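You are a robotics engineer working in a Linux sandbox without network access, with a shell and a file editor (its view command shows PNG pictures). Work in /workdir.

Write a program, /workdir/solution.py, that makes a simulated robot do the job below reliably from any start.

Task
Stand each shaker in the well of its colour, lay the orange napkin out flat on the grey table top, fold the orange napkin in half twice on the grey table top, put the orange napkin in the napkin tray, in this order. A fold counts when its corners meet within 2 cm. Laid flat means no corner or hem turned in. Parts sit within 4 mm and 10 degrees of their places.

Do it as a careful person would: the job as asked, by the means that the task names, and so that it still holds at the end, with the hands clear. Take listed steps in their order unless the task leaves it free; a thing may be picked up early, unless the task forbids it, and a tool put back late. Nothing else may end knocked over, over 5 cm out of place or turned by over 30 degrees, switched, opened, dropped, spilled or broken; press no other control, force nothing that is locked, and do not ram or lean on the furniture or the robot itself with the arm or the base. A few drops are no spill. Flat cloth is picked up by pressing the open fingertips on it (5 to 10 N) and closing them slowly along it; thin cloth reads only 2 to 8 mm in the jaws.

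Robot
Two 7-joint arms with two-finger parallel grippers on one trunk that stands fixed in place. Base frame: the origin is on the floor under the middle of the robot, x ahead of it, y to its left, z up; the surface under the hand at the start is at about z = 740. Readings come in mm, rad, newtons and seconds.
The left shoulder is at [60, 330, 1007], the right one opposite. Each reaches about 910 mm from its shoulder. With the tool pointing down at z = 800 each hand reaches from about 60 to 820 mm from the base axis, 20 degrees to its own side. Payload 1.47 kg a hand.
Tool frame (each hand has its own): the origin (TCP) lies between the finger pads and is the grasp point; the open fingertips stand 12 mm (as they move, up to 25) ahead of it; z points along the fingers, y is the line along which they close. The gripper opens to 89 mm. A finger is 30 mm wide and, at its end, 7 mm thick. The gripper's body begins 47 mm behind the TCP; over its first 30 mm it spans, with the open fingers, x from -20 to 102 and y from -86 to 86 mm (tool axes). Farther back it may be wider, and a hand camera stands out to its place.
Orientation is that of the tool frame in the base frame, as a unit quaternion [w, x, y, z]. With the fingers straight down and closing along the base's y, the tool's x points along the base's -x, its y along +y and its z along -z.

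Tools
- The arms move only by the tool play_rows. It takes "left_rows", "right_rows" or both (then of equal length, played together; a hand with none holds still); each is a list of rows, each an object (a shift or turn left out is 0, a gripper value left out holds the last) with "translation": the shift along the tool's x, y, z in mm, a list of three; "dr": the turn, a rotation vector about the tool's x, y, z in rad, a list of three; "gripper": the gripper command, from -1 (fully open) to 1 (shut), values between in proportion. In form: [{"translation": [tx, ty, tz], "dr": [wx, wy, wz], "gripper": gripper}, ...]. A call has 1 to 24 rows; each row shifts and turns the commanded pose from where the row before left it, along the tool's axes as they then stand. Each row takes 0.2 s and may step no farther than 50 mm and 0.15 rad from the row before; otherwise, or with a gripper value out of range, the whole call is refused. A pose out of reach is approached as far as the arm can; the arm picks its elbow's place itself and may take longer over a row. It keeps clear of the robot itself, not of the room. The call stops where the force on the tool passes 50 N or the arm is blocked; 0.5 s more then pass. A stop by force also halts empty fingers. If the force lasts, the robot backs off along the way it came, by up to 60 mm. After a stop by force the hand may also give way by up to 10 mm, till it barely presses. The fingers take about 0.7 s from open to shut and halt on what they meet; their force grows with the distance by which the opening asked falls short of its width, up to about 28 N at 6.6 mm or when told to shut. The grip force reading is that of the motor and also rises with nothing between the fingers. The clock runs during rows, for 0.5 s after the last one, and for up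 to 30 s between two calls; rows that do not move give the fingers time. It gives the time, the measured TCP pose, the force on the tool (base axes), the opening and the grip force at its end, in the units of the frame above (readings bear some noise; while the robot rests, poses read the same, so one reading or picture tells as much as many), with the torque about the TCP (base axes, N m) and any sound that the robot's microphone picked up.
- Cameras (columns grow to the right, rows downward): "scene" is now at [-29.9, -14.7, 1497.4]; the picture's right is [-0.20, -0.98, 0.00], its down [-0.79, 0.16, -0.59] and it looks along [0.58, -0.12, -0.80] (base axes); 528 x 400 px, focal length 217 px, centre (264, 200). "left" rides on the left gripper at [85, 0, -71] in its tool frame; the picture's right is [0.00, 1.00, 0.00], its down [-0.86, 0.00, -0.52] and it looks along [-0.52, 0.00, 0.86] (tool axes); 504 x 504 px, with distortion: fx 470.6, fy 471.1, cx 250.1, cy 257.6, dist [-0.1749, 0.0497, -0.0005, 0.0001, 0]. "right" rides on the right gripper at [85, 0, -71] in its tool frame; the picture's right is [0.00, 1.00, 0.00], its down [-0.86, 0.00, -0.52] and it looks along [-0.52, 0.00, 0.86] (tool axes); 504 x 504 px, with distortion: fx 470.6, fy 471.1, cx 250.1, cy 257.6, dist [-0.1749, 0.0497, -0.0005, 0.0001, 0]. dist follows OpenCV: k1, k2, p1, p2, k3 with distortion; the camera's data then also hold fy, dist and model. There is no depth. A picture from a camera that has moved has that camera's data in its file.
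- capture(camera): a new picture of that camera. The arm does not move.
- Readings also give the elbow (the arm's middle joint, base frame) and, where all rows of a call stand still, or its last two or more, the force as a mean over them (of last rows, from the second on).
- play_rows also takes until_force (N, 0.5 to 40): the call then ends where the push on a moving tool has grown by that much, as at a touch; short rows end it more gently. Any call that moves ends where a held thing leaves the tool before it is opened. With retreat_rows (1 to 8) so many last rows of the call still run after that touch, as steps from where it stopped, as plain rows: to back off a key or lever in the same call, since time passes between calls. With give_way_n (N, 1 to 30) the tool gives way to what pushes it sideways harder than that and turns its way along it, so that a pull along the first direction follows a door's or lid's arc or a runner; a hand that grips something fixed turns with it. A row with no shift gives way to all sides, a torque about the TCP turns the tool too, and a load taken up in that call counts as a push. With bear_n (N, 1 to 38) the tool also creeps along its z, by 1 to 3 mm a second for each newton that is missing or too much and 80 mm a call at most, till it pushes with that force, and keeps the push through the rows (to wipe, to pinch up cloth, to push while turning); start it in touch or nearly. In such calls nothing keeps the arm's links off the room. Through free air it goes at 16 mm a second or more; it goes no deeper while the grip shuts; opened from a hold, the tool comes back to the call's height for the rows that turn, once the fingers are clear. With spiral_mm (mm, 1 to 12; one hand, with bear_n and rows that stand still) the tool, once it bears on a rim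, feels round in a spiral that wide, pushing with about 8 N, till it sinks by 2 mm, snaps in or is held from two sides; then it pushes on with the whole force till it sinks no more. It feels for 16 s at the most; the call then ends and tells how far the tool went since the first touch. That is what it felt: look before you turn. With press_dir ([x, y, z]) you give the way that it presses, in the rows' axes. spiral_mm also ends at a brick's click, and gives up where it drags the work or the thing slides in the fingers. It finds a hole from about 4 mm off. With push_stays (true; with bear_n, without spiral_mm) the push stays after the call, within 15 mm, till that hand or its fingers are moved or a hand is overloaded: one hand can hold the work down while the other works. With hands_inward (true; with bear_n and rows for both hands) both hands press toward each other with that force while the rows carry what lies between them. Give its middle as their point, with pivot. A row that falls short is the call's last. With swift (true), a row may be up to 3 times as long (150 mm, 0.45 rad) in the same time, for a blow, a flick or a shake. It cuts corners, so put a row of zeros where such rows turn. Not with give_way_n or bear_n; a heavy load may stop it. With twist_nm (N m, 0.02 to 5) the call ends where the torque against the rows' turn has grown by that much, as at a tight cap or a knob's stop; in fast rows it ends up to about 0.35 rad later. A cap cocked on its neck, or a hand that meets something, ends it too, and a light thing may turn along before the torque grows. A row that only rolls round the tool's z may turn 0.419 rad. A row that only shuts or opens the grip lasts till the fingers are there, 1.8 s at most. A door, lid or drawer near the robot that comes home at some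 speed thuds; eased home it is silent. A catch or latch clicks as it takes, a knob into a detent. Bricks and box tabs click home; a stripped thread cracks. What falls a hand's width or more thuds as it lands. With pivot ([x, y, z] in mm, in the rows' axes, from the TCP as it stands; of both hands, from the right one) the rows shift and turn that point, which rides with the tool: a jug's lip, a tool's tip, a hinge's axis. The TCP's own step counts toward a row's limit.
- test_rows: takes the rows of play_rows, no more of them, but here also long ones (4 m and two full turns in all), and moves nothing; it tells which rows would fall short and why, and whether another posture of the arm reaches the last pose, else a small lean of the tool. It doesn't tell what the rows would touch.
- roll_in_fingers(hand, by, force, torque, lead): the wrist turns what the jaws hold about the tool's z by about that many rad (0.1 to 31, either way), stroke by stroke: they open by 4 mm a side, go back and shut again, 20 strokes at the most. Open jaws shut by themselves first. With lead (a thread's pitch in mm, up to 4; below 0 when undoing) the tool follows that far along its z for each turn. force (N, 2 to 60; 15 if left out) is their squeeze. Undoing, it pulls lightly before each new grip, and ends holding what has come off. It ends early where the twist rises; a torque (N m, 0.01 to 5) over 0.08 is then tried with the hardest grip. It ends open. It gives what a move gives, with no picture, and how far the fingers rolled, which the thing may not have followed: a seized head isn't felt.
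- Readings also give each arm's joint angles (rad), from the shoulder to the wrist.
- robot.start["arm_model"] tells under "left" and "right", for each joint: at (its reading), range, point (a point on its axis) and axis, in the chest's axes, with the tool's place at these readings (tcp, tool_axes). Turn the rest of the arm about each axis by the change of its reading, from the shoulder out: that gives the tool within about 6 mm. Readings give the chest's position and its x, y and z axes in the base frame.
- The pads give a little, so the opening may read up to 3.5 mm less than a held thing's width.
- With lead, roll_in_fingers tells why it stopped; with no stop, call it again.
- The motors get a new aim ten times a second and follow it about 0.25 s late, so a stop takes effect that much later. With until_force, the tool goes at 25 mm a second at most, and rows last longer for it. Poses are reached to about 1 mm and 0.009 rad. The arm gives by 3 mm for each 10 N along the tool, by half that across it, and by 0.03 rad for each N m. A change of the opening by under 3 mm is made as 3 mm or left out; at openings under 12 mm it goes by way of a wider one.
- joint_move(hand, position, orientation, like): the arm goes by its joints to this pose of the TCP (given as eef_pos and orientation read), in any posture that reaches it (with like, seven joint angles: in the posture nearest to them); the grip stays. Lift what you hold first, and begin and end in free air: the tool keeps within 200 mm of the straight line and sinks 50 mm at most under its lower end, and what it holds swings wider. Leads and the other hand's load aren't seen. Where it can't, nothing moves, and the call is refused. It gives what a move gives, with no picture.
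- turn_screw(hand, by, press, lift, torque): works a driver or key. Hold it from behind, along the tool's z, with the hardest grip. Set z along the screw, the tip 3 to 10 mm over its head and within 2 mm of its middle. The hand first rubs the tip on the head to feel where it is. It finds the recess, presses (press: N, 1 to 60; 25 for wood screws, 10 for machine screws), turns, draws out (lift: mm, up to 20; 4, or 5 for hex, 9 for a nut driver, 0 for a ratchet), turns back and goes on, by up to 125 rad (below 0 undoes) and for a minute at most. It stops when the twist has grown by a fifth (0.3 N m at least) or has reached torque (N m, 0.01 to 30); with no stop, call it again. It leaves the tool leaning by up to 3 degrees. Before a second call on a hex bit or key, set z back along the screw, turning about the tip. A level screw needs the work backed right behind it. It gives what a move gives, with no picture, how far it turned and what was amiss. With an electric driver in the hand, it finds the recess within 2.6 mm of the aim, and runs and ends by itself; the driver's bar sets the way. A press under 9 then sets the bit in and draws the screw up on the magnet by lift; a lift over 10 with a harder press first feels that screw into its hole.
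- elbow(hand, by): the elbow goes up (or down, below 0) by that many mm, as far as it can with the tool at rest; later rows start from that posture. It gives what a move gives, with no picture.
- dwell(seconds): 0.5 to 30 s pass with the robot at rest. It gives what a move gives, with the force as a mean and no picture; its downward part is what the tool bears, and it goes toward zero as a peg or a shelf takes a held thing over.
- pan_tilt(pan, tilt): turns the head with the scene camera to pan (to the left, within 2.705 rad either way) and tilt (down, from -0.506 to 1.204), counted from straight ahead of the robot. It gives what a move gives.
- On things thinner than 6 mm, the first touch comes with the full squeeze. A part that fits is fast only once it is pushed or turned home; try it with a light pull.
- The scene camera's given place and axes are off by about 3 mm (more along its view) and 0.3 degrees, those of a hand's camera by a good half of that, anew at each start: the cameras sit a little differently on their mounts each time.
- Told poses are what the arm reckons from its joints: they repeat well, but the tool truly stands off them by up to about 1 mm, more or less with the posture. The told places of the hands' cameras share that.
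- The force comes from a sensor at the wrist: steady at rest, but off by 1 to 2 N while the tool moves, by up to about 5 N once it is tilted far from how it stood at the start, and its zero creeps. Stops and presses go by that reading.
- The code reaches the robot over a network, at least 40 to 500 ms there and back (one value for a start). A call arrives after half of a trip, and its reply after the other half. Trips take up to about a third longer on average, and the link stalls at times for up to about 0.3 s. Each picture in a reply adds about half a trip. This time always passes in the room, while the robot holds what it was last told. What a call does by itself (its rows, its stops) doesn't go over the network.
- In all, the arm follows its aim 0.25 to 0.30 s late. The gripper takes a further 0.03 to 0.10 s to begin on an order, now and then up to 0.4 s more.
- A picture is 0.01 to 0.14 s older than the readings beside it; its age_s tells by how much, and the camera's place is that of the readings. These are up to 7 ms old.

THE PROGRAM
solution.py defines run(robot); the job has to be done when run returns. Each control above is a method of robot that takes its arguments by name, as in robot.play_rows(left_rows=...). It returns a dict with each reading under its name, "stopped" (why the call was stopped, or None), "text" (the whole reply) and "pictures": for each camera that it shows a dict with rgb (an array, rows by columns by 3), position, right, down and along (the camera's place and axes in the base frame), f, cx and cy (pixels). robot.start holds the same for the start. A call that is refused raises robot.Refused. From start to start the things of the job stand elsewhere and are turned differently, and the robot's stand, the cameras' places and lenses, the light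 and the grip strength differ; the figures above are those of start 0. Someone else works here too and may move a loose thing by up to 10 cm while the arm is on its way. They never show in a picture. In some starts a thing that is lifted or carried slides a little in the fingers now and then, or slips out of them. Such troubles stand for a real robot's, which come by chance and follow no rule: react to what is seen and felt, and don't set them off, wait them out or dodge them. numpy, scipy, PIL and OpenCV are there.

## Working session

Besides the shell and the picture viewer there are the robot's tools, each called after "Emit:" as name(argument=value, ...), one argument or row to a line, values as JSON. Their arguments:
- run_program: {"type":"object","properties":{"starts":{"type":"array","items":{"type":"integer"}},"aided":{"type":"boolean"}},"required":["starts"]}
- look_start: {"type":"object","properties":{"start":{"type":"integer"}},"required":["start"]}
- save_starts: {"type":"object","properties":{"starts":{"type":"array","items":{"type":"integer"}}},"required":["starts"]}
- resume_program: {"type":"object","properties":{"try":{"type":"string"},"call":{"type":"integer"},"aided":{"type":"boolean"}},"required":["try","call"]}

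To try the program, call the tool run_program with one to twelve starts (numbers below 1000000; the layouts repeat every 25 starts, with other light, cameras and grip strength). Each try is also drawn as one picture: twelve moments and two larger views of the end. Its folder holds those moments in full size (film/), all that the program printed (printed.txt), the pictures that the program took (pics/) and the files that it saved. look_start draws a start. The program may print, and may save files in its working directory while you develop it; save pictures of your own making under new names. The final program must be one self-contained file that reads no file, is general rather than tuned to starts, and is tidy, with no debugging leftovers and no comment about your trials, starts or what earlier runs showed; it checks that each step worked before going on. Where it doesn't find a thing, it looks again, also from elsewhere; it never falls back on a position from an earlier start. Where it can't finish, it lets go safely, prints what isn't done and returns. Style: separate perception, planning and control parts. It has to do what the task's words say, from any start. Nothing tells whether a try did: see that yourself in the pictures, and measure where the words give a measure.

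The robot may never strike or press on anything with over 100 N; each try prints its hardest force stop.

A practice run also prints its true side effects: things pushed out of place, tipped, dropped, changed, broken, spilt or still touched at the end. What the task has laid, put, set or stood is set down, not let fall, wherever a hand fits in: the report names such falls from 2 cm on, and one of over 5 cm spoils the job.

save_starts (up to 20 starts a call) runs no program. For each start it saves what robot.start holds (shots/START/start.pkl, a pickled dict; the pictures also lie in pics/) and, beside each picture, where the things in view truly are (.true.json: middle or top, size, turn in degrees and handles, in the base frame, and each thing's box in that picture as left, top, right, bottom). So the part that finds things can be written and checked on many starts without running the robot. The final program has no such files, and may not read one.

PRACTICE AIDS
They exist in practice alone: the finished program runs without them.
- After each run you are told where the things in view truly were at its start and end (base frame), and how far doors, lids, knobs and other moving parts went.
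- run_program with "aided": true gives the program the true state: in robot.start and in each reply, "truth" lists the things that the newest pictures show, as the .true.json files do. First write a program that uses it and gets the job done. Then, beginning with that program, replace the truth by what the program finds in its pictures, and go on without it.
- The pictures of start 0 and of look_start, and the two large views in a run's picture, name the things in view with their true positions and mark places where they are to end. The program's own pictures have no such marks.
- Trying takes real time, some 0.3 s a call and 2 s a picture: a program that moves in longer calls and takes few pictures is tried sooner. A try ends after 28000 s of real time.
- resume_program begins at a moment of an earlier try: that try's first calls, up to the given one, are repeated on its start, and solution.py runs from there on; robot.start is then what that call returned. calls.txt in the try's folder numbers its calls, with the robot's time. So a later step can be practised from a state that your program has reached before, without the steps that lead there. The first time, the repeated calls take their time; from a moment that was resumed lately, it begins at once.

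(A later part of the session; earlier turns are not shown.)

```bash
cd /workdir && cat src/e_clothplan.py
```

```text
# ---- napkin ------------------------------------------------------------------------------------------

TIP_PINCHES = {"all layers": (-6.0, 40.0), "deeper": (-6.0, 48.0), "top layer": (10.0, 56.0)}   # both fingers' way in from the tip
SURE_PAIR = 4.5                     # up to this doubt, two corners are taken at once
FLAT_GAPS = (6.0, 7.5, 9.5)         # by how much a corner may stay short, after so many strokes
FLAT_HEIGHT = 10.0                  # and how high it may stand
BEND_WAY = ((28, 28), (55, 50), (90, 52), (120, 30), (128, 4))   # of a tip that is bent back: depth and height
FOLD_INSET = 17.0                   # a pinch on the first fold's line lies this far from the hem
FOLD_GAP = 40.0
FOLD_HANG = 122.0                   # the length by which the halves hang under the fingertips
SWEEP_LEAD = 6.0                    # the outer finger of a sweep starts this far beyond the cloth
HEM_DEPTH = 46.0                    # and the inner one stands this far inside
CORNER_DEPTHS = (27.0, 31.0, 35.0, 40.0)    # in turn; the deeper a pinch on the closed corner, the more it draws the top layer
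LAYER = 0.85                        # the cloth's thickness under a fingertip
FLIP_RISE = ((-0.88, 0.42, 0.0), (-0.5, 0.8, 0.0), (0.05, 0.95, 0.0), (0.6, 0.62, -0.25))
FLIP_FALL = ((0.92, 0.35, 0.25), (1.11, 0.0, 0.5))   # place and height in radii about the fold's line, and the lean
TRAY_WAY = ((0, 12), (10, 16), (50, 34), (110, 50), (170, 50), (232, 44), (255, 16))   # distance before the end, fingertips' height
TRAY_CHECKS = (232, 170, 110)       # there the hand is turned so that the napkin trails in line


def is_spread(napkin):
    """Whether the napkin lies open, but for flaws at its corners."""
    return napkin.quad.lengths.min() > 0.9 * NAPKIN_SIDE and napkin.spread > 0.9 and napkin.corner_gaps().max() < 32.0


def wavy_corners(napkin, slack):
    """For each corner of the open napkin, whether a hem near it is dented or gathered by more than the slack."""
    gathered = napkin.quad.lengths < NAPKIN_SIDE - 1.5 * slack
    return (napkin.dents() > slack) | gathered | np.roll(gathered, 1)


def is_folded(napkin, folds, slack):
    """Whether the napkin lies as the smooth rectangle that so many folds give, to within about this slack."""
    wanted = NAPKIN_SIDE * np.array([0.5, 0.5, 1 / folds, 1 / folds])
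    return (np.abs(np.sort(napkin.quad.lengths) - wanted).max() < slack and napkin.corner_gaps().max() < 1.3 * slack
            and napkin.dents().max() < 1.1 * slack and napkin.rumpling() < (600.0, 3500.0)[folds - 1])


def overhang(world, napkin):
    """How far the napkin reaches beyond the tray's outside."""
    return world.tray.distance(napkin.outline).max()


def laying_way(length, drag):
    """The fingertips' way, as (distance before the end, height), that lays hanging cloth down with its hem trailing.

    The hem meets the table at a shallow angle and is dragged on, so that it cannot tuck under.
    """
    run = np.array([0.0, 0.33, 0.6, 0.79, 0.93, 1.0]) * length + np.array([0.0, 0.65, 0.85, 0.93, 1.0, 1.0]) * drag
    heights = np.array([1.0, 0.87, 0.65, 0.43, 0.2, 0.0]) * length
    return [(run[-1] + 38.0, length + 15.0), *zip(run[-1] - run, heights)]


@dataclass
class Stroke:
    """Pressed on the cloth, the fingers' middle slides from start to end while their opening changes."""
    start: np.ndarray
    end: np.ndarray
    yaw: float
    gaps: tuple
    lean: tuple = (0.0, 0.0)    # of the tool's back end, as a vector of the plan

    @property
    def frame(self):
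        return leaned(tool_frame(self.yaw), self.lean, norm(self.lean))

    def reverse(self):
        return replace(self, start=self.end, end=self.start, gaps=self.gaps[::-1])


def edge_pinch(edge, outward, yaw, depths, layers, drawing=False):
    """A pinch between two depths inside an edge; the outer finger comes to the inner, or both move if it is drawing.

    An outer finger that starts beyond the edge runs on the table and pushes all layers before it.
    """
    gap, middle = depths[1] - depths[0], edge - np.mean(depths) * outward
    lean = (layers * LAYER / gap if depths[0] < 0 else 0.0) * outward
    return Stroke(middle, middle if drawing else edge - depths[1] * outward, yaw, (gap, 0.0), lean)


def smoothing_stroke(corner, outward, yaw, gap):
    """The inner finger holds the cloth down behind a tip that is turned in, while the outer one strokes it out."""
    depth = float(np.clip(2.0 * gap + 22.0, 46.0, 84.0))
    inner, gaps = corner - depth * outward, (12.0, depth + 2.0)
    return Stroke(inner + gaps[0] / 2 * outward, inner + gaps[1] / 2 * outward, yaw, gaps, -0.02 * outward)


def unrolling_stroke(corner, outward, yaw, gap):
    """The shut fingers draw the cloth inward, over a tip that is tucked under it."""
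    return Stroke(corner - (gap + 9.0) * outward, corner - (3.0 * gap + 25.0) * outward, yaw, (0.0, 0.0))


def reaching_pose(hand, xy, height, frame):
    """A fingertip pose, leaned toward the shoulder as far as the arm's reach asks for."""
    for lean in np.arange(0.0, 0.7, 0.04):
        pose = fingertip_pose(xy, height, leaned(frame, SHOULDERS[hand][:2] - xy, lean))
        if reach_margin(hand, *pose) > 18.0:
            break
    return pose


def pinch_cost(world, hand, point, yaw):
    position, frame = fingertip_pose(point, world.floor(point), tool_frame(yaw))
    room = max(SURVEY_GRID.read(world.bare, point), -world.tray.distance(point))
    if abs(wrap(yaw - outward_yaw(hand, point))) > 2.6 or room < 6.0:
        return math.inf
    return pose_cost(world, hand, position, frame, 46.0, (), 100.0) + max(0.0, 24.0 - room) / 2.0


def best_pinch(world, point, direction):
    """The hand and the yaw for a pinch here that closes along this direction: (cost, hand, yaw)."""
    yaws = {hand: closing_yaw(direction, outward_yaw(hand, point)) for hand in HANDS}
    return min((pinch_cost(world, hand, point, yaw) - SIDES[hand] * point[1] / 200.0, hand, yaw)
               for hand, yaw in yaws.items())


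def square_of(area):
    return Quad(np.array([area.point(*NAPKIN_SIDE / 2 * np.array(signs)) for signs in ((-1, 1), (-1, -1), (1, -1), (1, 1))]))


def corner_pinch(world, quad, k):
    """The cost, the hand and the yaw for work on a corner of the flat napkin."""
    return best_pinch(world, quad.corners[k] - 21.0 * quad.diagonal(k), quad.diagonal(k))


def plan_work_area(world):
    """The bare place within easy reach of both hands on which the napkin is spread."""
    centres = Grid((330, -300), (600, 300), 8.0).xy.reshape(-1, 2)
    patch = Grid.around((0, 0), NAPKIN_SIDE / 2, NAPKIN_SIDE / 14).xy.reshape(-1, 2)
    options = []
    for yaw in np.radians(np.arange(-30, 31, 10)):
        points = centres[:, None] + patch @ np.array([heading(yaw), left_of(heading(yaw))])
        room = SURVEY_GRID.read(world.bare, points).min(-1)
        landing = points + 50.0 * heading(yaw)      # the hem first meets the table this far beyond
        elbow_room = np.min([world.stand.distance(landing), world.tray.distance(landing) + 10.0, world.tray.distance(points) - 10.0], (0, 2))
        costs = np.linalg.norm(centres - (410, 0), axis=1) / 12 + 20 * abs(yaw) - np.minimum(room, 36.0) - np.minimum(elbow_room, 45.0) / 3
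        options += [(cost, Slab(centre, float(yaw), (NAPKIN_SIDE, NAPKIN_SIDE), TABLE_Z)) for cost, centre in zip(costs[room > -15.0], centres[room > -15.0])]
    if not options:
        raise Trouble("there is no room on the table to spread the napkin")
    options = sorted(options, key=lambda option: option[0])[:40]
    return min(options, key=lambda option: option[0] + sum(min(corner_pinch(world, square_of(option[1]), k)[0], 12.0) for k in range(4)))[1]


def tray_diagonal(tray, direction):
    """Of the four directions along the tray's diagonals, the one nearest to a given one."""
    return heading(azimuth(direction) + wrap(tray.yaw + math.pi / 4 - azimuth(direction), math.pi / 2))


def plan_stand_retreat(world):
    """A shift of the stand that takes it out of the napkin's way over the work area and into the tray; None if none is due."""
    area, tray = world.work_area, world.tray
    ahead = tray_diagonal(tray, tray.centre - area.centre)
    lane = Slab(tray.centre - 130.0 * ahead, azimuth(ahead), (260.0, NAPKIN_SIDE / math.sqrt(2)), TABLE_Z)
    needed = np.vstack([area.moved(50.0 * heading(area.yaw), 0.0).outline(), lane.outline()])

    def gain(shift):
        return min(world.stand.moved(shift, 0.0).distance(needed).min(), 50.0) - norm(shift) / 8.0

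    if gain(np.zeros(2)) > -5.0:
        return None
    shifts = sorted(Grid((-40, -140), (140, 140), 10.0).xy.reshape(-1, 2), key=gain, reverse=True)
    return next((shift for shift in shifts if gain(shift) > gain(np.zeros(2)) + 5.0
                 and stand_has_room(world, shift, 0.0) and plan_stand_grip(world, shift, 0.0)), None)


@dataclass
class TouchUp:
    """Work on one corner of the open napkin, which is turned in by this gap."""
    kind: str               # "stroke" it outward, "bend" it back or "unroll" it from under the cloth
    corner: int
    gap: float


def plan_touch_ups(world, napkin, gaps, heights):
    """What is due at the corners that are turned in, curled up or wavy; None if one of them does not yield."""
    due = []
    for k, (gap, height, wavy) in enumerate(zip(gaps, heights, wavy_corners(napkin, 6.5))):
        done = [job.kind for job in world.touch_ups if job.corner == k]
        if height > FLAT_HEIGHT + 2.0 * done.count("bend") and gap < 16.0 and done.count("bend") < 2:
            due.append(TouchUp("bend", k, gap))
        elif gap > FLAT_GAPS[min(done.count("stroke"), 2)]:
            if "unroll" in done or done.count("stroke") > 3:
                return None
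            if done[-2:] == ["stroke", "stroke"]:
                return [TouchUp("unroll", k, gap)]
            due.append(TouchUp("stroke", k, gap))
        elif wavy and not done:
            due.append(TouchUp("stroke", k, 30.0))
    return due


def plan_slide(world, napkin, goal):
    """A hand and its stroke that draw the napkin toward a place by its leading edge, or None."""
    shift = goal - napkin.centre
    shift, offsets = shift * min(1.0, 110.0 / norm(shift)), napkin.outline - napkin.centre
    lead = offsets @ unit(shift) - 0.4 * np.abs(offsets @ left_of(unit(shift)))
    start = napkin.outline[lead.argmax()] - 18.0 * unit(offsets[lead.argmax()])
    cost, hand, yaw = best_pinch(world, start, shift)
    if cost + pinch_cost(world, hand, start + shift, yaw) == math.inf:
        return None
    return hand, Stroke(start, start + shift, yaw, (0.0, 0.0))


def corner_point(corner):
    return corner.tip - np.mean(TIP_PINCHES["all layers"]) * corner.outward


@dataclass
class Spread:
    """How the hands hang the napkin from two corners; the first hand in corners grips first."""
    corners: dict
    yaws: dict              # of each hand as it pinches
    laid_yaws: dict         # and as it lays the cloth down
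    lead: float             # +1: the held hem ends as the far one; -1: as the near one
    doubt: float            # that these are two neighbouring corners of the cloth


def laid_outward(area, hand, lead):
    """The direction in which a hand's corner points once the napkin lies in the work area."""
    return unit(area.point(lead, SIDES[hand]) - area.centre)


def aside_pose(point, frame, other):
    """The pose in which a hand that has pinched here leaves room for a pinch at the other point."""
    away, span = unit(point - other), norm(point - other)
    lean = np.interp(span, (150.0, 260.0), (0.55, 0.0))
    return fingertip_pose(point + np.clip(118.0 - span, 0.0, 40.0) * away, 10.0, leaned(frame, away, lean))


def hands_apart(points, yaws):
    """The room between the first hand, shut and moved aside, and the second, open and upright."""
    first, second = points
    poses = ((aside_pose(points[first], tool_frame(yaws[first]), points[second]), 0.0),
             (fingertip_pose(points[second], 0.0, tool_frame(yaws[second])), 44.0))
    clouds = [position + gripper_points(gap) @ frame.T for (position, frame), gap in poses]
    return float(KDTree(clouds[0]).query(clouds[1])[0].min())


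def spread_options(world, corners, lead, doubt):
    """The ways in which these hands can take these corners, each with its cost."""
    area = world.work_area
    points = {hand: corner_point(corner) for hand, corner in corners.items()}
    points = dict(sorted(points.items(), key=lambda item: -norm(item[1] - SHOULDERS[item[0]][:2])))
    turn = wrap(area.yaw + math.pi / 2 - azimuth(points["left"] - points["right"]))
    if abs(turn) > 1.95:
        return
    twists = {hand: wrap(azimuth(laid_outward(area, hand, lead)) - azimuth(corners[hand].outward) - turn) for hand in HANDS}
    for flips in product((0.0, math.pi), repeat=2):
        laid = {hand: closing_yaw(laid_outward(area, hand, lead), flip) for hand, flip in zip(HANDS, flips)}
        yaws = {hand: laid[hand] - turn - twists[hand] for hand in HANDS}
        cost = 1.0 * turn ** 2 + 0.6 * lead + 0.5 * sum(twist ** 2 for twist in twists.values())
        for hand in HANDS:
            swings = (wrap(laid[hand] - outward_yaw(hand, area.centre)), wrap(yaws[hand] - outward_yaw(hand, points[hand])))
            cost += 0.15 * pinch_cost(world, hand, points[hand], yaws[hand]) + 0.15 * wrap(laid[hand]) ** 2
            if abs(swings[0]) > 2.6 or abs(swings[0] - turn - twists[hand] - swings[1]) > math.pi:
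                cost = math.inf
        if cost < math.inf:
            room = hands_apart(points, yaws)
            if room > 12.0:
                yield cost + 20.0 / room + doubt, Spread({hand: corners[hand] for hand in points}, yaws, laid, lead, doubt)


def pair_doubt(world, napkin, first, second):
    """How unlikely it is that the napkin opens when hung from a corner and one that follows it on the outline.

    The two ends of a long bundle will do as a last resort: hung from them, it bares its other corners.
    """
    hem, span = napkin.hem_between(first, second), norm(second.tip - first.tip)
    share = len(hem) / NAPKIN_SIDE
    if span < 110.0 or first.doubt + second.doubt > 1.4:
        return math.inf
    doubt = sum(4.0 * corner.doubt + max(0.0, 45.0 - corner.bared) / 12.0 + 4.0 * max(0.0, world.leads_to_creases(corner.outward))
                + 1.5 * any(norm(corner.tip - point) < 60.0 for point in world.tried) for corner in (first, second))
    if span > NAPKIN_SIDE + 12.0 or share > 1.2:
        return doubt + 5.0 if span > 250.0 and napkin.spread < 0.6 else math.inf
    passed = [corner for corner in napkin.corners if 0 < len(napkin.hem_between(first, corner)) < len(hem)]
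    doubt += 20.0 * max(0.0, share - 1.04) + sum(3.0 * corner.sharpness ** 4 for corner in passed)
    if napkin.spread > 0.65:
        doubt += np.abs((hem - first.tip) @ left_of(unit(second.tip - first.tip))).max() / 10.0 + max(0.0, 0.92 - share) * 15.0
    return doubt


def plan_spread(world, napkin):
    """The best way to hang the napkin from two corners, or None."""
    best_cost, best = 18.0, None
    for first, second in permutations(napkin.corners, 2):
        doubt = pair_doubt(world, napkin, first, second) + world.chance.uniform(0.0, min(world.hangs, 3) / 2)
        for lead, taken in ((-1.0, {"left": first, "right": second}), (1.0, {"left": second, "right": first})):
            for cost, spread in spread_options(world, taken, lead, doubt) if doubt < best_cost else ():
                if cost < best_cost:
                    best_cost, best = cost, spread
    return best


@dataclass
class Fold:
    """The hands pinch the line of a fold, lift it and lay it down ahead of the two trailing halves."""
    pinches: dict
    lead: np.ndarray        # the side of the line on which the lower half lies, before it is lifted
    end: np.ndarray         # where the line's middle is laid down
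    turn: float             # by which it turns on the way
    lean: float             # of the tools along their way, at its end


def plan_first_fold(world, quad):
    """Both hands take the ends of the line across the flat napkin, and lay it down away from the robot; or None."""
    area = world.work_area
    quad = quad.facing(-heading(area.yaw))
    a, b, c, d = quad.corners
    ends = {"left": (a + d) / 2, "right": (b + c) / 2}
    across = unit(ends["left"] - ends["right"])
    points = {hand: end - SIDES[hand] * FOLD_INSET * across for hand, end in ends.items()}
    pinches = {hand: Stroke(point, point, azimuth(SIDES[hand] * across), (FOLD_GAP, 0.0)) for hand, point in points.items()}
    if any(pinch_cost(world, hand, pinch.start, pinch.yaw) == math.inf for hand, pinch in pinches.items()):
        return None
    lead = -left_of(across)
    return Fold(pinches, lead, area.point(55.0), wrap(area.yaw - azimuth(lead)), 0.6)


@dataclass
class Flip:
    """One hand takes one end of the folded strip and turns it over onto the other."""
    hand: str
    pinch: Stroke
    strip: Quad             # its side 0 is the end that is taken

    @property
    def ahead(self):
        return unit(self.strip.sides[1] - self.strip.sides[3])

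    @property
    def radius(self):
        return (self.strip.centre - self.pinch.end) @ self.ahead + 4.0

    def pose(self, place, height, lean):
        return reaching_pose(self.hand, self.strip.centre + place * self.radius * self.ahead, max(height * self.radius, 14.0),
                             leaned(tool_frame(self.pinch.yaw), self.ahead, lean))

    def correction(self, shift):
        """How to move the landing for a seen shift of the other end; sideways, the slanted view is off by a few mm."""
        sideways = shift @ left_of(self.ahead)
        return at_height(shift - np.clip(sideways, -6.0, 6.0) * left_of(self.ahead), 0.0)

    def leaving(self):
        """Poses and openings by which the lower finger stays while the upper lets the hem spring open, and strokes it down."""
        landing, frame = self.pose(*FLIP_FALL[-1])
        upward = frame[:, 1] * np.sign(frame[2, 1])
        way = [(3.0 * k, k, 11.0 * k) for k in range(1, 6)] + [(66.0, 10.0, 55.0), (76.0, 46.0, 55.0)]
        return [(landing + at_height(on * self.ahead, rise) + gap / 2 * upward + (tip_length(0.0) - tip_length(gap)) * frame[:, 2], frame, gap)
                for on, rise, gap in way]


def plan_second_fold(world, quad):
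    """The flip that leaves the new crease toward the tray, else the other; or None."""
    along = unit(quad.sides[np.argmax(quad.lengths)])
    for outward in sorted((along, -along), key=lambda way: way @ (quad.centre - world.tray.centre)):
        strip = quad.facing(outward)
        outward, edge = unit(strip.sides[3] - strip.sides[1]), strip.corners[:2].mean(0)
        for hand in sorted(HANDS, key=lambda hand: -SIDES[hand] * strip.centre[1]):
            pinch = edge_pinch(edge, outward, closing_yaw(outward, outward_yaw(hand, strip.centre)), (-SWEEP_LEAD, HEM_DEPTH), 2)
            if all(pinch_cost(world, hand, point, pinch.yaw) < math.inf for point in (pinch.start, 2 * strip.centre - pinch.start)):
                return Flip(hand, pinch, strip)
    return None


def plan_hem_press(world, quad):
    """The hand and its outward stroke at the open end of the hem that the second fold has brought on top; or None."""
    quad = quad.facing(-world.creases[1])
    corner, other = sorted(quad.corners[:2], key=lambda corner: corner @ world.creases[0])
    outward = -left_of(unit(quad.sides[0]))
    inner, gaps = corner + 30.0 * unit(other - corner) - 44.0 * outward, (12.0, 37.0)
    cost, hand, yaw = best_pinch(world, inner + 20.0 * outward, outward)
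    stroke = Stroke(inner + gaps[0] / 2 * outward, inner + gaps[1] / 2 * outward, yaw, gaps, -0.02 * outward)
    return (hand, stroke) if cost < math.inf else None


@dataclass
class Tow:
    """One hand draws the folded napkin sideways onto the tray's diagonal, and then along it over the rim."""
    hand: str
    pinch: Stroke
    end: np.ndarray
    ahead: np.ndarray
    run: float              # the fingertips meet the diagonal this far before their end

    @property
    def stations(self):
        return [self.run] + [before for before, _ in TRAY_WAY[::-1] if before < self.run]

    def pose(self, before, twist):
        return reaching_pose(self.hand, self.end - before * self.ahead, np.interp(before, *zip(*TRAY_WAY)),
                             tool_frame(closing_yaw(self.ahead, self.pinch.yaw) + twist))


def plan_tow(world, napkin):
    """The way into the tray, or None. All layers hang together at the closed corner alone, so it leads."""
    tray, quad = world.tray, napkin.quad
    outward = max(map(quad.diagonal, range(4)), key=world.leads_to_creases)
    ahead = tray_diagonal(tray, outward)
    run, least = max((tray.centre - quad.centre) @ ahead, 0.0), TRAY_WAY[-1][0]

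    def room(run):
        way = np.vstack([np.linspace(end, tray.centre - run * ahead, 8) for end in (quad.centre, tray.centre - least * ahead)])
        return min(SURVEY_GRID.read(world.bare, way).min(), 100.0) + run / 100

    if tray.distance(quad.centre) > 0:
        run = max(np.arange(least, max(run, least) + 1, 10.0), key=room)
    tip = quad.centre + ((napkin.outline - quad.centre) @ outward).max() * outward
    depth = CORNER_DEPTHS[min(world.misses, len(CORNER_DEPTHS) - 1)]
    for hand in sorted(HANDS, key=lambda hand: -SIDES[hand] * (quad.centre + tray.centre)[1]):
        pinch = edge_pinch(tip, outward, closing_yaw(outward, outward_yaw(hand, tray.centre)), (-SWEEP_LEAD, depth), 4)
        if pinch_cost(world, hand, pinch.start, pinch.yaw) < math.inf:
            return Tow(hand, pinch, tray.centre + (norm(pinch.end - quad.centre) + 6.0) * ahead, ahead, run)
    return None


def plan_draw(world, napkin):
    """A hand, a tip of the napkin by which it can draw it out, and the yaw of its pinch; or None."""
    options = []
    for tip in napkin.corners + [napkin.blunt_corner(index) for index in range(0, len(napkin.outline), 30)]:
        cost, hand, yaw = best_pinch(world, corner_point(tip), tip.outward)
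        cost = 0.2 * cost + 2.0 * tip.doubt - min(tip.bared, 45.0) / 45.0 + 2.0 * world.leads_to_creases(tip.outward)
        options.append((cost + world.chance.uniform(0.0, 1.0), hand, tip, yaw))
    cost, *draw = min(options, key=lambda option: option[0])
    return draw if cost < math.inf else None
```

```bash
cd /workdir && cut -c1-220 runs/071_start34/log.txt | head -60; echo; cut -c1-220 runs/071_start40/log.txt | head -60; cat surv.py
```

```text
   7.3 > stand_shakers call 2 []
  13.5 = find_tray Slab(centre=array([ 628., -358.]), yaw=0.0, size=(196.0, 196.0), top=764.0)
  13.5 = survey []
  13.5 > bring_home call 9 ['blue']
  48.9 > bring_home call 26 ['black']
  59.4    STOPPED stopped in row 5 (right hand): the held thing left the tool; the commanded pose is now the measured one
  59.4 Trying again: the black shaker has left the fingers
  73.0 = find_tray Slab(centre=array([ 628.8, -358.8]), yaw=0.029403289563508572, size=(196.0, 196.0), top=764.0)
  73.0 = survey []
  73.0 > stand_up call 44 ['black']
 112.5 = find_tray Slab(centre=array([ 628., -358.]), yaw=0.0, size=(196.0, 196.0), top=764.0)
 112.5 = survey []
 112.5 > stand_up call 62 ['black']
 159.5 = find_tray Slab(centre=array([ 628., -358.]), yaw=0.0, size=(196.0, 196.0), top=764.0)
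 159.5 = survey []
 159.5 > stand_up call 82 ['black']
 205.0 = find_tray Slab(centre=array([ 628.8, -358.5]), yaw=0.027770636576640917, size=(196.0, 196.0), top=764.0)
 205.0 = survey []
 205.0 > stand_up call 103 ['black']
 236.1 Trying again: the black shaker is not in the fingers
 249.2 = find_tray Slab(centre=array([ 628., -358.]), yaw=0.0, size=(196.0, 196.0), top=764.0)
 249.2 = survey []
 249.2 > stand_up call 123 ['black']
 284.0 = find_tray Slab(centre=array([ 629., -358.]), yaw=0.0, size=(196.0, 196.0), top=764.0)
 284.0 = survey []
 284.0 > stand_up call 141 ['black']
 302.9    STOPPED stopped in row 5 (right hand): the held thing left the tool; the commanded pose is now the measured one
 302.9 Trying again: the black shaker has not got to the free spot
 315.4 = find_tray Slab(centre=array([ 629. , -358.6]), yaw=0.03332099718350223, size=(196.0, 196.0), top=764.0)
 315.4 = survey []
 315.4 > stand_up call 157 ['black']
 368.4 = find_tray Slab(centre=array([ 628., -358.]), yaw=0.0, size=(196.0, 196.0), top=764.0)
 368.4 = survey []
 368.4 > stand_up call 180 ['black']
 384.3 Trying again: the fingers met something on their way round the black shaker
 397.2 = find_tray Slab(centre=array([ 628., -358.]), yaw=0.0, size=(196.0, 196.0), top=764.0)
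 397.2 = survey []
 397.2 > stand_up call 194 ['black']
 419.2    SHORT ['right hand out of reach, approached as far as the arm can: row 8 (row 8: the arm is stretched; short by 7.0 mm and 0.07 rad)']
 426.5    SHORT ['right hand out of reach, approached as far as the arm can: row 1 (row 1: the arm is stretched; short by 9.0 mm and 0.0 rad)']
 427.4    SHORT ['right hand out of reach, approached as far as the arm can: row 1 (row 1: the arm is stretched; short by 36.0 mm and 0.0 rad)']
 438.5 = find_tray Slab(centre=array([ 628., -359.]), yaw=0.0, size=(196.0, 196.0), top=764.0)
 438.5 = survey []
 438.5 > stand_up call 215 ['black']
 473.9 = find_tray Slab(centre=array([ 628.9, -359. ]), yaw=0.02438541345244627, size=(196.0, 196.0), top=764.0)
 473.9 = survey []
 473.9 > stand_up call 233 ['black']
 489.7 Trying again: the fingers met something on their way round the black shaker
 502.8 = find_tray Slab(centre=array([ 629.2, -358.5]), yaw=0.03224688189803526, size=(196.0, 196.0), top=764.0)
 502.8 = survey []
 502.8 > stand_up call 247 ['black']
 533.6 Trying again: the black shaker is not in the fingers
 546.2 = find_tray Slab(centre=array([ 629., -358.]), yaw=0.0, size=(196.0, 196.0), top=764.0)
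 546.2 = survey []
 546.2 > stand_up call 267 ['black']
 560.1    SHORT ['left hand out of reach, approached as far as the arm can: row 21 (row 21: joint 7 at its end (1 is at the shoulder); short by 5.0 mm and 0.035 rad)']
 562.7 Trying again: the left arm cannot get there: it found no way there; nothing moved
 575.5 = find_tray Slab(centre=array([ 628., -358.]), yaw=0.0, size=(196.0, 196.0), top=764.0)
 575.5 = survey []
 575.5 > stand_up call 279 ['black']

   6.2 > stand_shakers call 2 []
  11.8 = find_tray Slab(centre=array([ 695.4, -352.9]), yaw=-0.16514874446632088, size=(196.0, 196.0), top=764.0)
  11.8 = survey []
  11.8 > bring_home call 9 ['green']
  39.3 > bring_home call 25 ['black']
  48.9    STOPPED stopped in row 5 (right hand): the held thing left the tool; the commanded pose is now the measured one
  48.9 Trying again: the black shaker has left the fingers
  60.2 = find_tray Slab(centre=array([ 695.3, -353.6]), yaw=-0.17073525748497964, size=(196.0, 196.0), top=764.0)
  60.2 = survey []
  60.2 > bring_home call 43 ['black']
  87.7 > bring_home call 59 ['yellow']
  95.9 Trying again: the yellow shaker is not where it stood
 107.7 = find_tray Slab(centre=array([ 695.1, -353.3]), yaw=-0.17073525748497964, size=(196.0, 196.0), top=764.0)
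 107.7 = survey []
 107.7 > bring_home call 72 ['yellow']
 125.0    STOPPED stopped in row 10 (left hand): the held thing left the tool; the commanded pose is now the measured one
 125.0 Trying again: the yellow shaker has left the fingers
 137.5 = find_tray Slab(centre=array([ 695.3, -353.2]), yaw=-0.16514874446632088, size=(196.0, 196.0), top=764.0)
 137.5 = survey []
 137.5 > stand_up call 91 ['yellow']
 153.3    SHORT ['left hand out of reach, approached as far as the arm can: row 15 (row 15: the arm is stretched; short by 2.0 mm and 0.14 rad)']
 155.6    SHORT ['left hand out of reach, approached as far as the arm can: row 2 (row 2: the arm is stretched; short by 23.0 mm and 0.0 rad)']
 172.8    SHORT ['left hand out of reach, approached as far as the arm can: row 12 (row 12: the arm is stretched; short by 9.0 mm and 0.122 rad)']
 179.9    SHORT ['left hand out of reach, approached as far as the arm can: row 2 (row 2: the arm is stretched; short by 27.0 mm and 0.0 rad)']
 180.7    SHORT ['left hand out of reach, approached as far as the arm can: row 1 (row 1: the arm is stretched; short by 31.0 mm and 0.0 rad)']
 190.8 = find_tray Slab(centre=array([ 695.3, -353.4]), yaw=-0.17073525748497964, size=(196.0, 196.0), top=764.0)
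 190.8 = survey []
 190.8 > stand_up call 118 ['yellow']
 206.1    SHORT ['right hand out of reach, approached as far as the arm can: row 7 (row 7: joint 3, 7 at its end (1 is at the shoulder); short by 2.0 mm and 0.087 rad)']
 240.1 = find_tray Slab(centre=array([ 695.5, -353.1]), yaw=-0.16514874446632088, size=(196.0, 196.0), top=764.0)
 240.1 = survey []
 240.1 > bring_home call 143 ['yellow']
 266.5 > bring_home call 159 ['blue']
 292.0 > bring_home call 175 ['red']
 328.9 = find_tray Slab(centre=array([ 695.5, -353.2]), yaw=-0.17073525748497964, size=(196.0, 196.0), top=764.0)
 336.5 = find_tray Slab(centre=array([ 695.5, -353.2]), yaw=-0.17073525748497964, size=(196.0, 196.0), top=764.0)
 336.5 = survey ['stand']
 336.5 Trying again: not in view: stand
 349.3 = find_tray Slab(centre=array([ 695.4, -353.3]), yaw=-0.17073525748497964, size=(196.0, 196.0), top=764.0)
 357.9 = find_tray Slab(centre=array([ 695.4, -353.3]), yaw=-0.17073525748497964, size=(196.0, 196.0), top=764.0)
 357.9 = survey ['stand']
 357.9 Trying again: not in view: stand
 370.5 = find_tray Slab(centre=array([ 695.3, -353.4]), yaw=-0.16514874446632088, size=(196.0, 196.0), top=764.0)
 377.6 = find_tray Slab(centre=array([ 695.3, -353.4]), yaw=-0.16514874446632088, size=(196.0, 196.0), top=764.0)
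 377.6 = survey ['stand']
 377.6 Trying again: not in view: stand
 391.0 = find_tray Slab(centre=array([ 695.8, -353.3]), yaw=-0.16514874446632088, size=(196.0, 196.0), top=764.0)
 398.6 = find_tray Slab(centre=array([ 695.8, -353.3]), yaw=-0.16514874446632088, size=(196.0, 196.0), top=764.0)
 398.6 = survey ['stand']
 398.6 Trying again: not in view: stand
 411.2 = find_tray Slab(centre=array([ 695.6, -353.2]), yaw=-0.16977825054726026, size=(196.0, 196.0), top=764.0)
 418.5 = find_tray Slab(centre=array([ 695.6, -353.2]), yaw=-0.16977825054726026, size=(196.0, 196.0), top=764.0)
 418.5 = survey ['stand']
 418.5 Trying again: not in view: stand
 431.6 = find_tray Slab(centre=array([ 695.3, -353.2]), yaw=-0.16514874446632088, size=(196.0, 196.0), top=764.0)
 439.3 = find_tray Slab(centre=array([ 695.3, -353.2]), yaw=-0.16514874446632088, size=(196.0, 196.0), top=764.0)
 439.3 = survey ['stand']
 439.3 Trying again: not in view: stand
 452.8 = find_tray Slab(centre=array([ 695.4, -353. ]), yaw=-0.17073525748497964, size=(196.0, 196.0), top=764.0)
 461.0 = find_tray Slab(centre=array([ 695.4, -353. ]), yaw=-0.17073525748497964, size=(196.0, 196.0), top=764.0)
from offl import *
import re
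def surveys(d):
    fs=sorted(glob.glob(f'{d}/pics/*.png')); out=[]
    for i,f in enumerate(fs):
        if 'scene' in f and [g.split('_')[-1] for g in fs[i+1:i+5]]==['left.png','right.png']*2:
            j=json.load(open(fs[i+1][:-4]+'.json'))
            if norm(np.array(j['position'])-(410,110,1270))<15: out.append(fs[i:i+5])
    return out
def load_survey(S,first):
    t={c:loadpic(f,tint=np.ones(3)).table_tint() for c,f in zip(('scene','left','right'),first)}
    return [loadpic(f,tint=t[f.split('_')[-1][:-4]]) for f in S]
def cases(runs):
    for d in runs:
        s=int(d.split('start')[1]); S=surveys(d)
        if not S: continue
        T=truth(s)['cruet stand']; st=Slab(np.array(T['centre'][:2]),math.radians(T['yaw']),STAND_SIZE,STAND_TOP)
        slid = 'slide_stand' in open(d+'/log.txt').read() if os.path.exists(d+'/log.txt') else s%25 in (18,23)
        for k in ([0] if slid else sorted({0,len(S)//2,len(S)-1})):
            yield d,k,st,S[k],S[0]
def err(a,b): return None if a is None else round(max(norm(well_of(a,c)-well_of(b,c)) for c in COLOURS),1)
```

```bash
cd /workdir && cut -c1-220 runs/071_start43/log.txt | head -70; cat runs/071_start34/calls.txt | head -90 | cut -c1-150
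```

```text
   6.6 > stand_shakers call 2 []
  13.6 = find_tray Slab(centre=array([ 690., -167.]), yaw=0.0, size=(196.0, 196.0), top=764.0)
  13.6 = survey []
  13.6 > slide_stand call 9 [0.3490658503988659]
  49.3 = find_tray Slab(centre=array([ 689., -167.]), yaw=0.0, size=(196.0, 196.0), top=764.0)
  49.3 = survey []
  49.3 > bring_home call 25 ['blue']
  72.6    SHORT ['left hand out of reach, approached as far as the arm can: row 1 (row 1: joint 1, 3 at its end (1 is at the shoulder); short by 19.0 mm and 0.017 rad)']
  73.6    SHORT ['left hand out of reach, approached as far as the arm can: row 1 (row 1: joint 1, 3 at its end (1 is at the shoulder); short by 10.0 mm and 0.017 rad)']
  74.7    SHORT ['left hand out of reach, approached as far as the arm can: row 1 (row 1: joint 1, 3 at its end (1 is at the shoulder); short by 18.0 mm and 0.017 rad)']
  75.9    SHORT ['left hand out of reach, approached as far as the arm can: row 1 (row 1: joint 1, 3 at its end (1 is at the shoulder); short by 17.0 mm and 0.017 rad)']
 107.1 Trying again: the blue shaker does not enter its well
 119.8    SHORT ['left hand out of reach, approached as far as the arm can: row 6 (row 6: joint 6, 7 at its end (1 is at the shoulder); short by 40.0 mm and 0.0 rad)']
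 133.4 = find_tray Slab(centre=array([ 689., -166.]), yaw=0.0, size=(196.0, 196.0), top=764.0)
 133.4 = survey []
 133.4 > bring_home call 62 ['blue']
 167.2    STOPPED stopped in row 8 (left hand): it sank and bears again, or is held from two sides; the commanded pose is now the measured one
 169.9 > bring_home call 80 ['green']
 192.8 > bring_home call 95 ['red']
 217.4 > put_aside call 110 ['black']
 245.2 = find_tray Slab(centre=array([ 689., -167.]), yaw=0.0, size=(196.0, 196.0), top=764.0)
 245.2 = survey []
 245.2 > bring_home call 128 ['black']
 264.8    SHORT ['left hand out of reach, approached as far as the arm can: row 13 (row 13: the arm is stretched; short by 25.0 mm and 0.017 rad)']
 266.3    SHORT ['left hand out of reach, approached as far as the arm can: row 1 (row 1: the arm is stretched; short by 23.0 mm and 0.0 rad)']
 267.4    SHORT ['left hand out of reach, approached as far as the arm can: row 1 (row 1: the arm is stretched; short by 21.0 mm and 0.0 rad)']
 268.4    SHORT ['left hand out of reach, approached as far as the arm can: row 1 (row 1: the arm is stretched; short by 21.0 mm and 0.0 rad)']
 269.4    SHORT ['left hand out of reach, approached as far as the arm can: row 1 (row 1: the arm is stretched; short by 20.0 mm and 0.0 rad)']
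 277.1 > bring_home call 144 ['yellow']
 288.9    SHORT ['left hand out of reach, approached as far as the arm can: row 6 (row 6: the arm is stretched; short by 14.0 mm and 0.0 rad)']
 290.4    SHORT ['left hand out of reach, approached as far as the arm can: row 1 (row 1: the arm is stretched; short by 22.0 mm and 0.0 rad)']
 291.5    SHORT ['left hand out of reach, approached as far as the arm can: row 1 (row 1: the arm is stretched; short by 24.0 mm and 0.0 rad)']
 292.5    SHORT ['left hand out of reach, approached as far as the arm can: row 1 (row 1: the arm is stretched; short by 24.0 mm and 0.0 rad)']
 293.6    SHORT ['left hand out of reach, approached as far as the arm can: row 1 (row 1: the arm is stretched; short by 23.0 mm and 0.0 rad)']
 311.0    SHORT ['left hand out of reach, approached as far as the arm can: row 6 (row 6: joint 6, 7 at its end (1 is at the shoulder); short by 41.0 mm and 0.0 rad)']
 322.2 = find_tray Slab(centre=array([ 689., -166.]), yaw=0.0, size=(196.0, 196.0), top=764.0)
 322.2 = survey []
 322.2 > bring_home call 173 ['black']
 353.7    STOPPED stopped in row 8 (left hand): it sank and bears again, or is held from two sides; the commanded pose is now the measured one
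 356.4 > put_aside call 191 ['yellow']
 385.0 = find_tray Slab(centre=array([ 690., -167.]), yaw=0.0, size=(196.0, 196.0), top=764.0)
 385.0 = survey []
 385.0 > put_aside call 209 ['yellow']
 420.7 = find_tray Slab(centre=array([ 688., -167.]), yaw=0.0, size=(196.0, 196.0), top=764.0)
 420.7 = survey []
 420.7 > put_aside call 228 ['yellow']
 455.4 = find_tray Slab(centre=array([ 688., -167.]), yaw=0.0, size=(196.0, 196.0), top=764.0)
 455.4 = survey []
 455.4 > bring_home call 247 ['yellow']
 499.7 = find_tray Slab(centre=array([ 690., -167.]), yaw=0.0, size=(196.0, 196.0), top=764.0)
 499.7 = survey []
 499.7 > slide_stand call 272 [-0.3490658503988659]
 534.1 = find_tray Slab(centre=array([ 689., -166.]), yaw=0.0, size=(196.0, 196.0), top=764.0)
 534.1 = survey []
 534.1 = plan_work_area Slab(centre=array([498., 116.]), yaw=0.0, size=(273.0, 273.0), top=740.0)
 534.1 = plan_stand_retreat None
 543.6    n0543.png area 0.408  len [119.  238.4 149.5 216.7] gaps [ 4.5 17.7 17.2 33.5] dents [46.7 18.4 24.2 22.5] rum 7234 mid [ 471.2 -137.6] [([374, -214], 0.13), ([541, -239], 0.36), ([460, -69], 0.17), ([393, -51]
 543.6    TRUTH  [[393, -52, 750], [374, -214, 743], [541, -239, 741], [505, -91, 741]] 0.42 788.0 sides [163, 169, 152, 119] diag 239 180
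 543.6 = plan_spread Spread(corners={'left': Corner(tip=array([393. , -50.9]), outward=array([-0.2,  1. ]), along=722, sharpness=0.9454520068698122, bared=53.0, doubt=0.12575177268933194), 'right': Corner(tip=array([ 373
 543.6 > hang_and_lay call 290 []
 546.7 > take_corner call 291 ['left', 0.2284394424361862]
 550.4    n0550c.png area 0.107 cut len [123.8 167.9  62.4  73.9] gaps [10.  49.8  0.4  7.7] dents [15.5 16.8 18.7 25.3] rum 989 mid [ 408.7 -106.4] [([462, -67], 0.15), ([391, -51], 0.15), ([335, -107], 0.36)]
 558.8    rub ('l', (46.0, 0.0), array([404.3, -88.1, 765.5]), 1.6, array([-0.9,  1.6,  8.1]))
 561.4    carry ('l', array([-0.4, -0.4, -0.6]), 1.6)
 561.4 > take_corner call 298 ['right', -0.32294996772826234]
 564.1    n0564c.png area 0.113 cut len [ 87.8  86.6  60.6 135.6] gaps [5.4 5.2 1.8 4.4] dents [21.3 21.   2.2  3.5] rum 2124 mid [ 406.5 -160.7] [([374, -214], 0.13), ([331, -152], 0.27), ([344, -164], 0.61)]
 574.3    rub ('r', (46.0, 0.0), array([ 380.6, -198.4,  765.8]), 2.0, array([-0.8,  1.4,  9.4]))
 579.8    carry ('l', array([-0.3,  0.6,  0.3]), 1.6) ('r', array([ 0.4,  1.7, -0.2]), 2.0)
 591.2 = pull_taut 230.125
 593.9    carry ('l', array([-0. ,  0.7,  0. ]), 1.6) ('r', array([-0.1, -2.2,  0.6]), 2.0)
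1 3.1 s joint_move
2 7.3 s joint_move
3 7.5 s capture
4 10.1 s play_rows
5 10.3 s capture
6 10.6 s capture
7 13.5 s play_rows
8 13.7 s capture
9 14.0 s capture
10 21.8 s play_rows
11 25.6 s play_rows
12 25.9 s capture
13 26.9 s play_rows
14 30.0 s play_rows
15 32.4 s play_rows
16 32.7 s capture
17 36.1 s play_rows
18 36.3 s capture
19 37.8 s play_rows
20 39.1 s play_rows
21 40.4 s play_rows
22 41.7 s play_rows
23 43.4 s play_rows
24 45.6 s play_rows
25 47.6 s play_rows
26 48.9 s play_rows
27 51.2 s play_rows
28 51.4 s capture
29 52.5 s play_rows
30 55.4 s play_rows
31 57.0 s play_rows
32 57.3 s capture
33 59.4 s play_rows
34 59.5 s capture
35 61.0 s play_rows
36 62.5 s play_rows
37 66.0 s play_rows
38 66.2 s capture
39 69.5 s play_rows
40 69.9 s capture
41 70.2 s capture
42 73.0 s play_rows
43 73.2 s capture
44 73.5 s capture
45 83.3 s play_rows
46 87.0 s play_rows
47 88.0 s play_rows
48 91.7 s play_rows
49 93.4 s play_rows
50 96.9 s play_rows
51 97.8 s play_rows
52 100.0 s play_rows
53 101.1 s play_rows
54 102.8 s play_rows
55 106.2 s play_rows
56 106.5 s capture
57 109.2 s play_rows
58 109.4 s capture
59 109.7 s capture
60 112.5 s play_rows
61 112.7 s capture
62 113.0 s capture
63 124.6 s play_rows
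64 128.9 s play_rows
65 129.1 s capture
66 131.3 s play_rows
67 132.9 s play_rows
68 136.6 s play_rows
69 138.3 s play_rows
70 142.2 s play_rows
71 143.9 s play_rows
72 146.4 s play_rows
73 148.3 s play_rows
74 149.8 s play_rows
75 153.3 s play_rows
76 153.5 s capture
77 156.2 s play_rows
78 156.4 s capture
79 156.7 s capture
80 159.5 s play_rows
81 159.7 s capture
82 160.0 s capture
83 167.9 s play_rows
84 173.0 s play_rows
85 173.2 s capture
86 179.0 s play_rows
87 180.0 s play_rows
88 181.1 s play_rows
89 183.9 s play_rows
90 185.9 s play_rows
```

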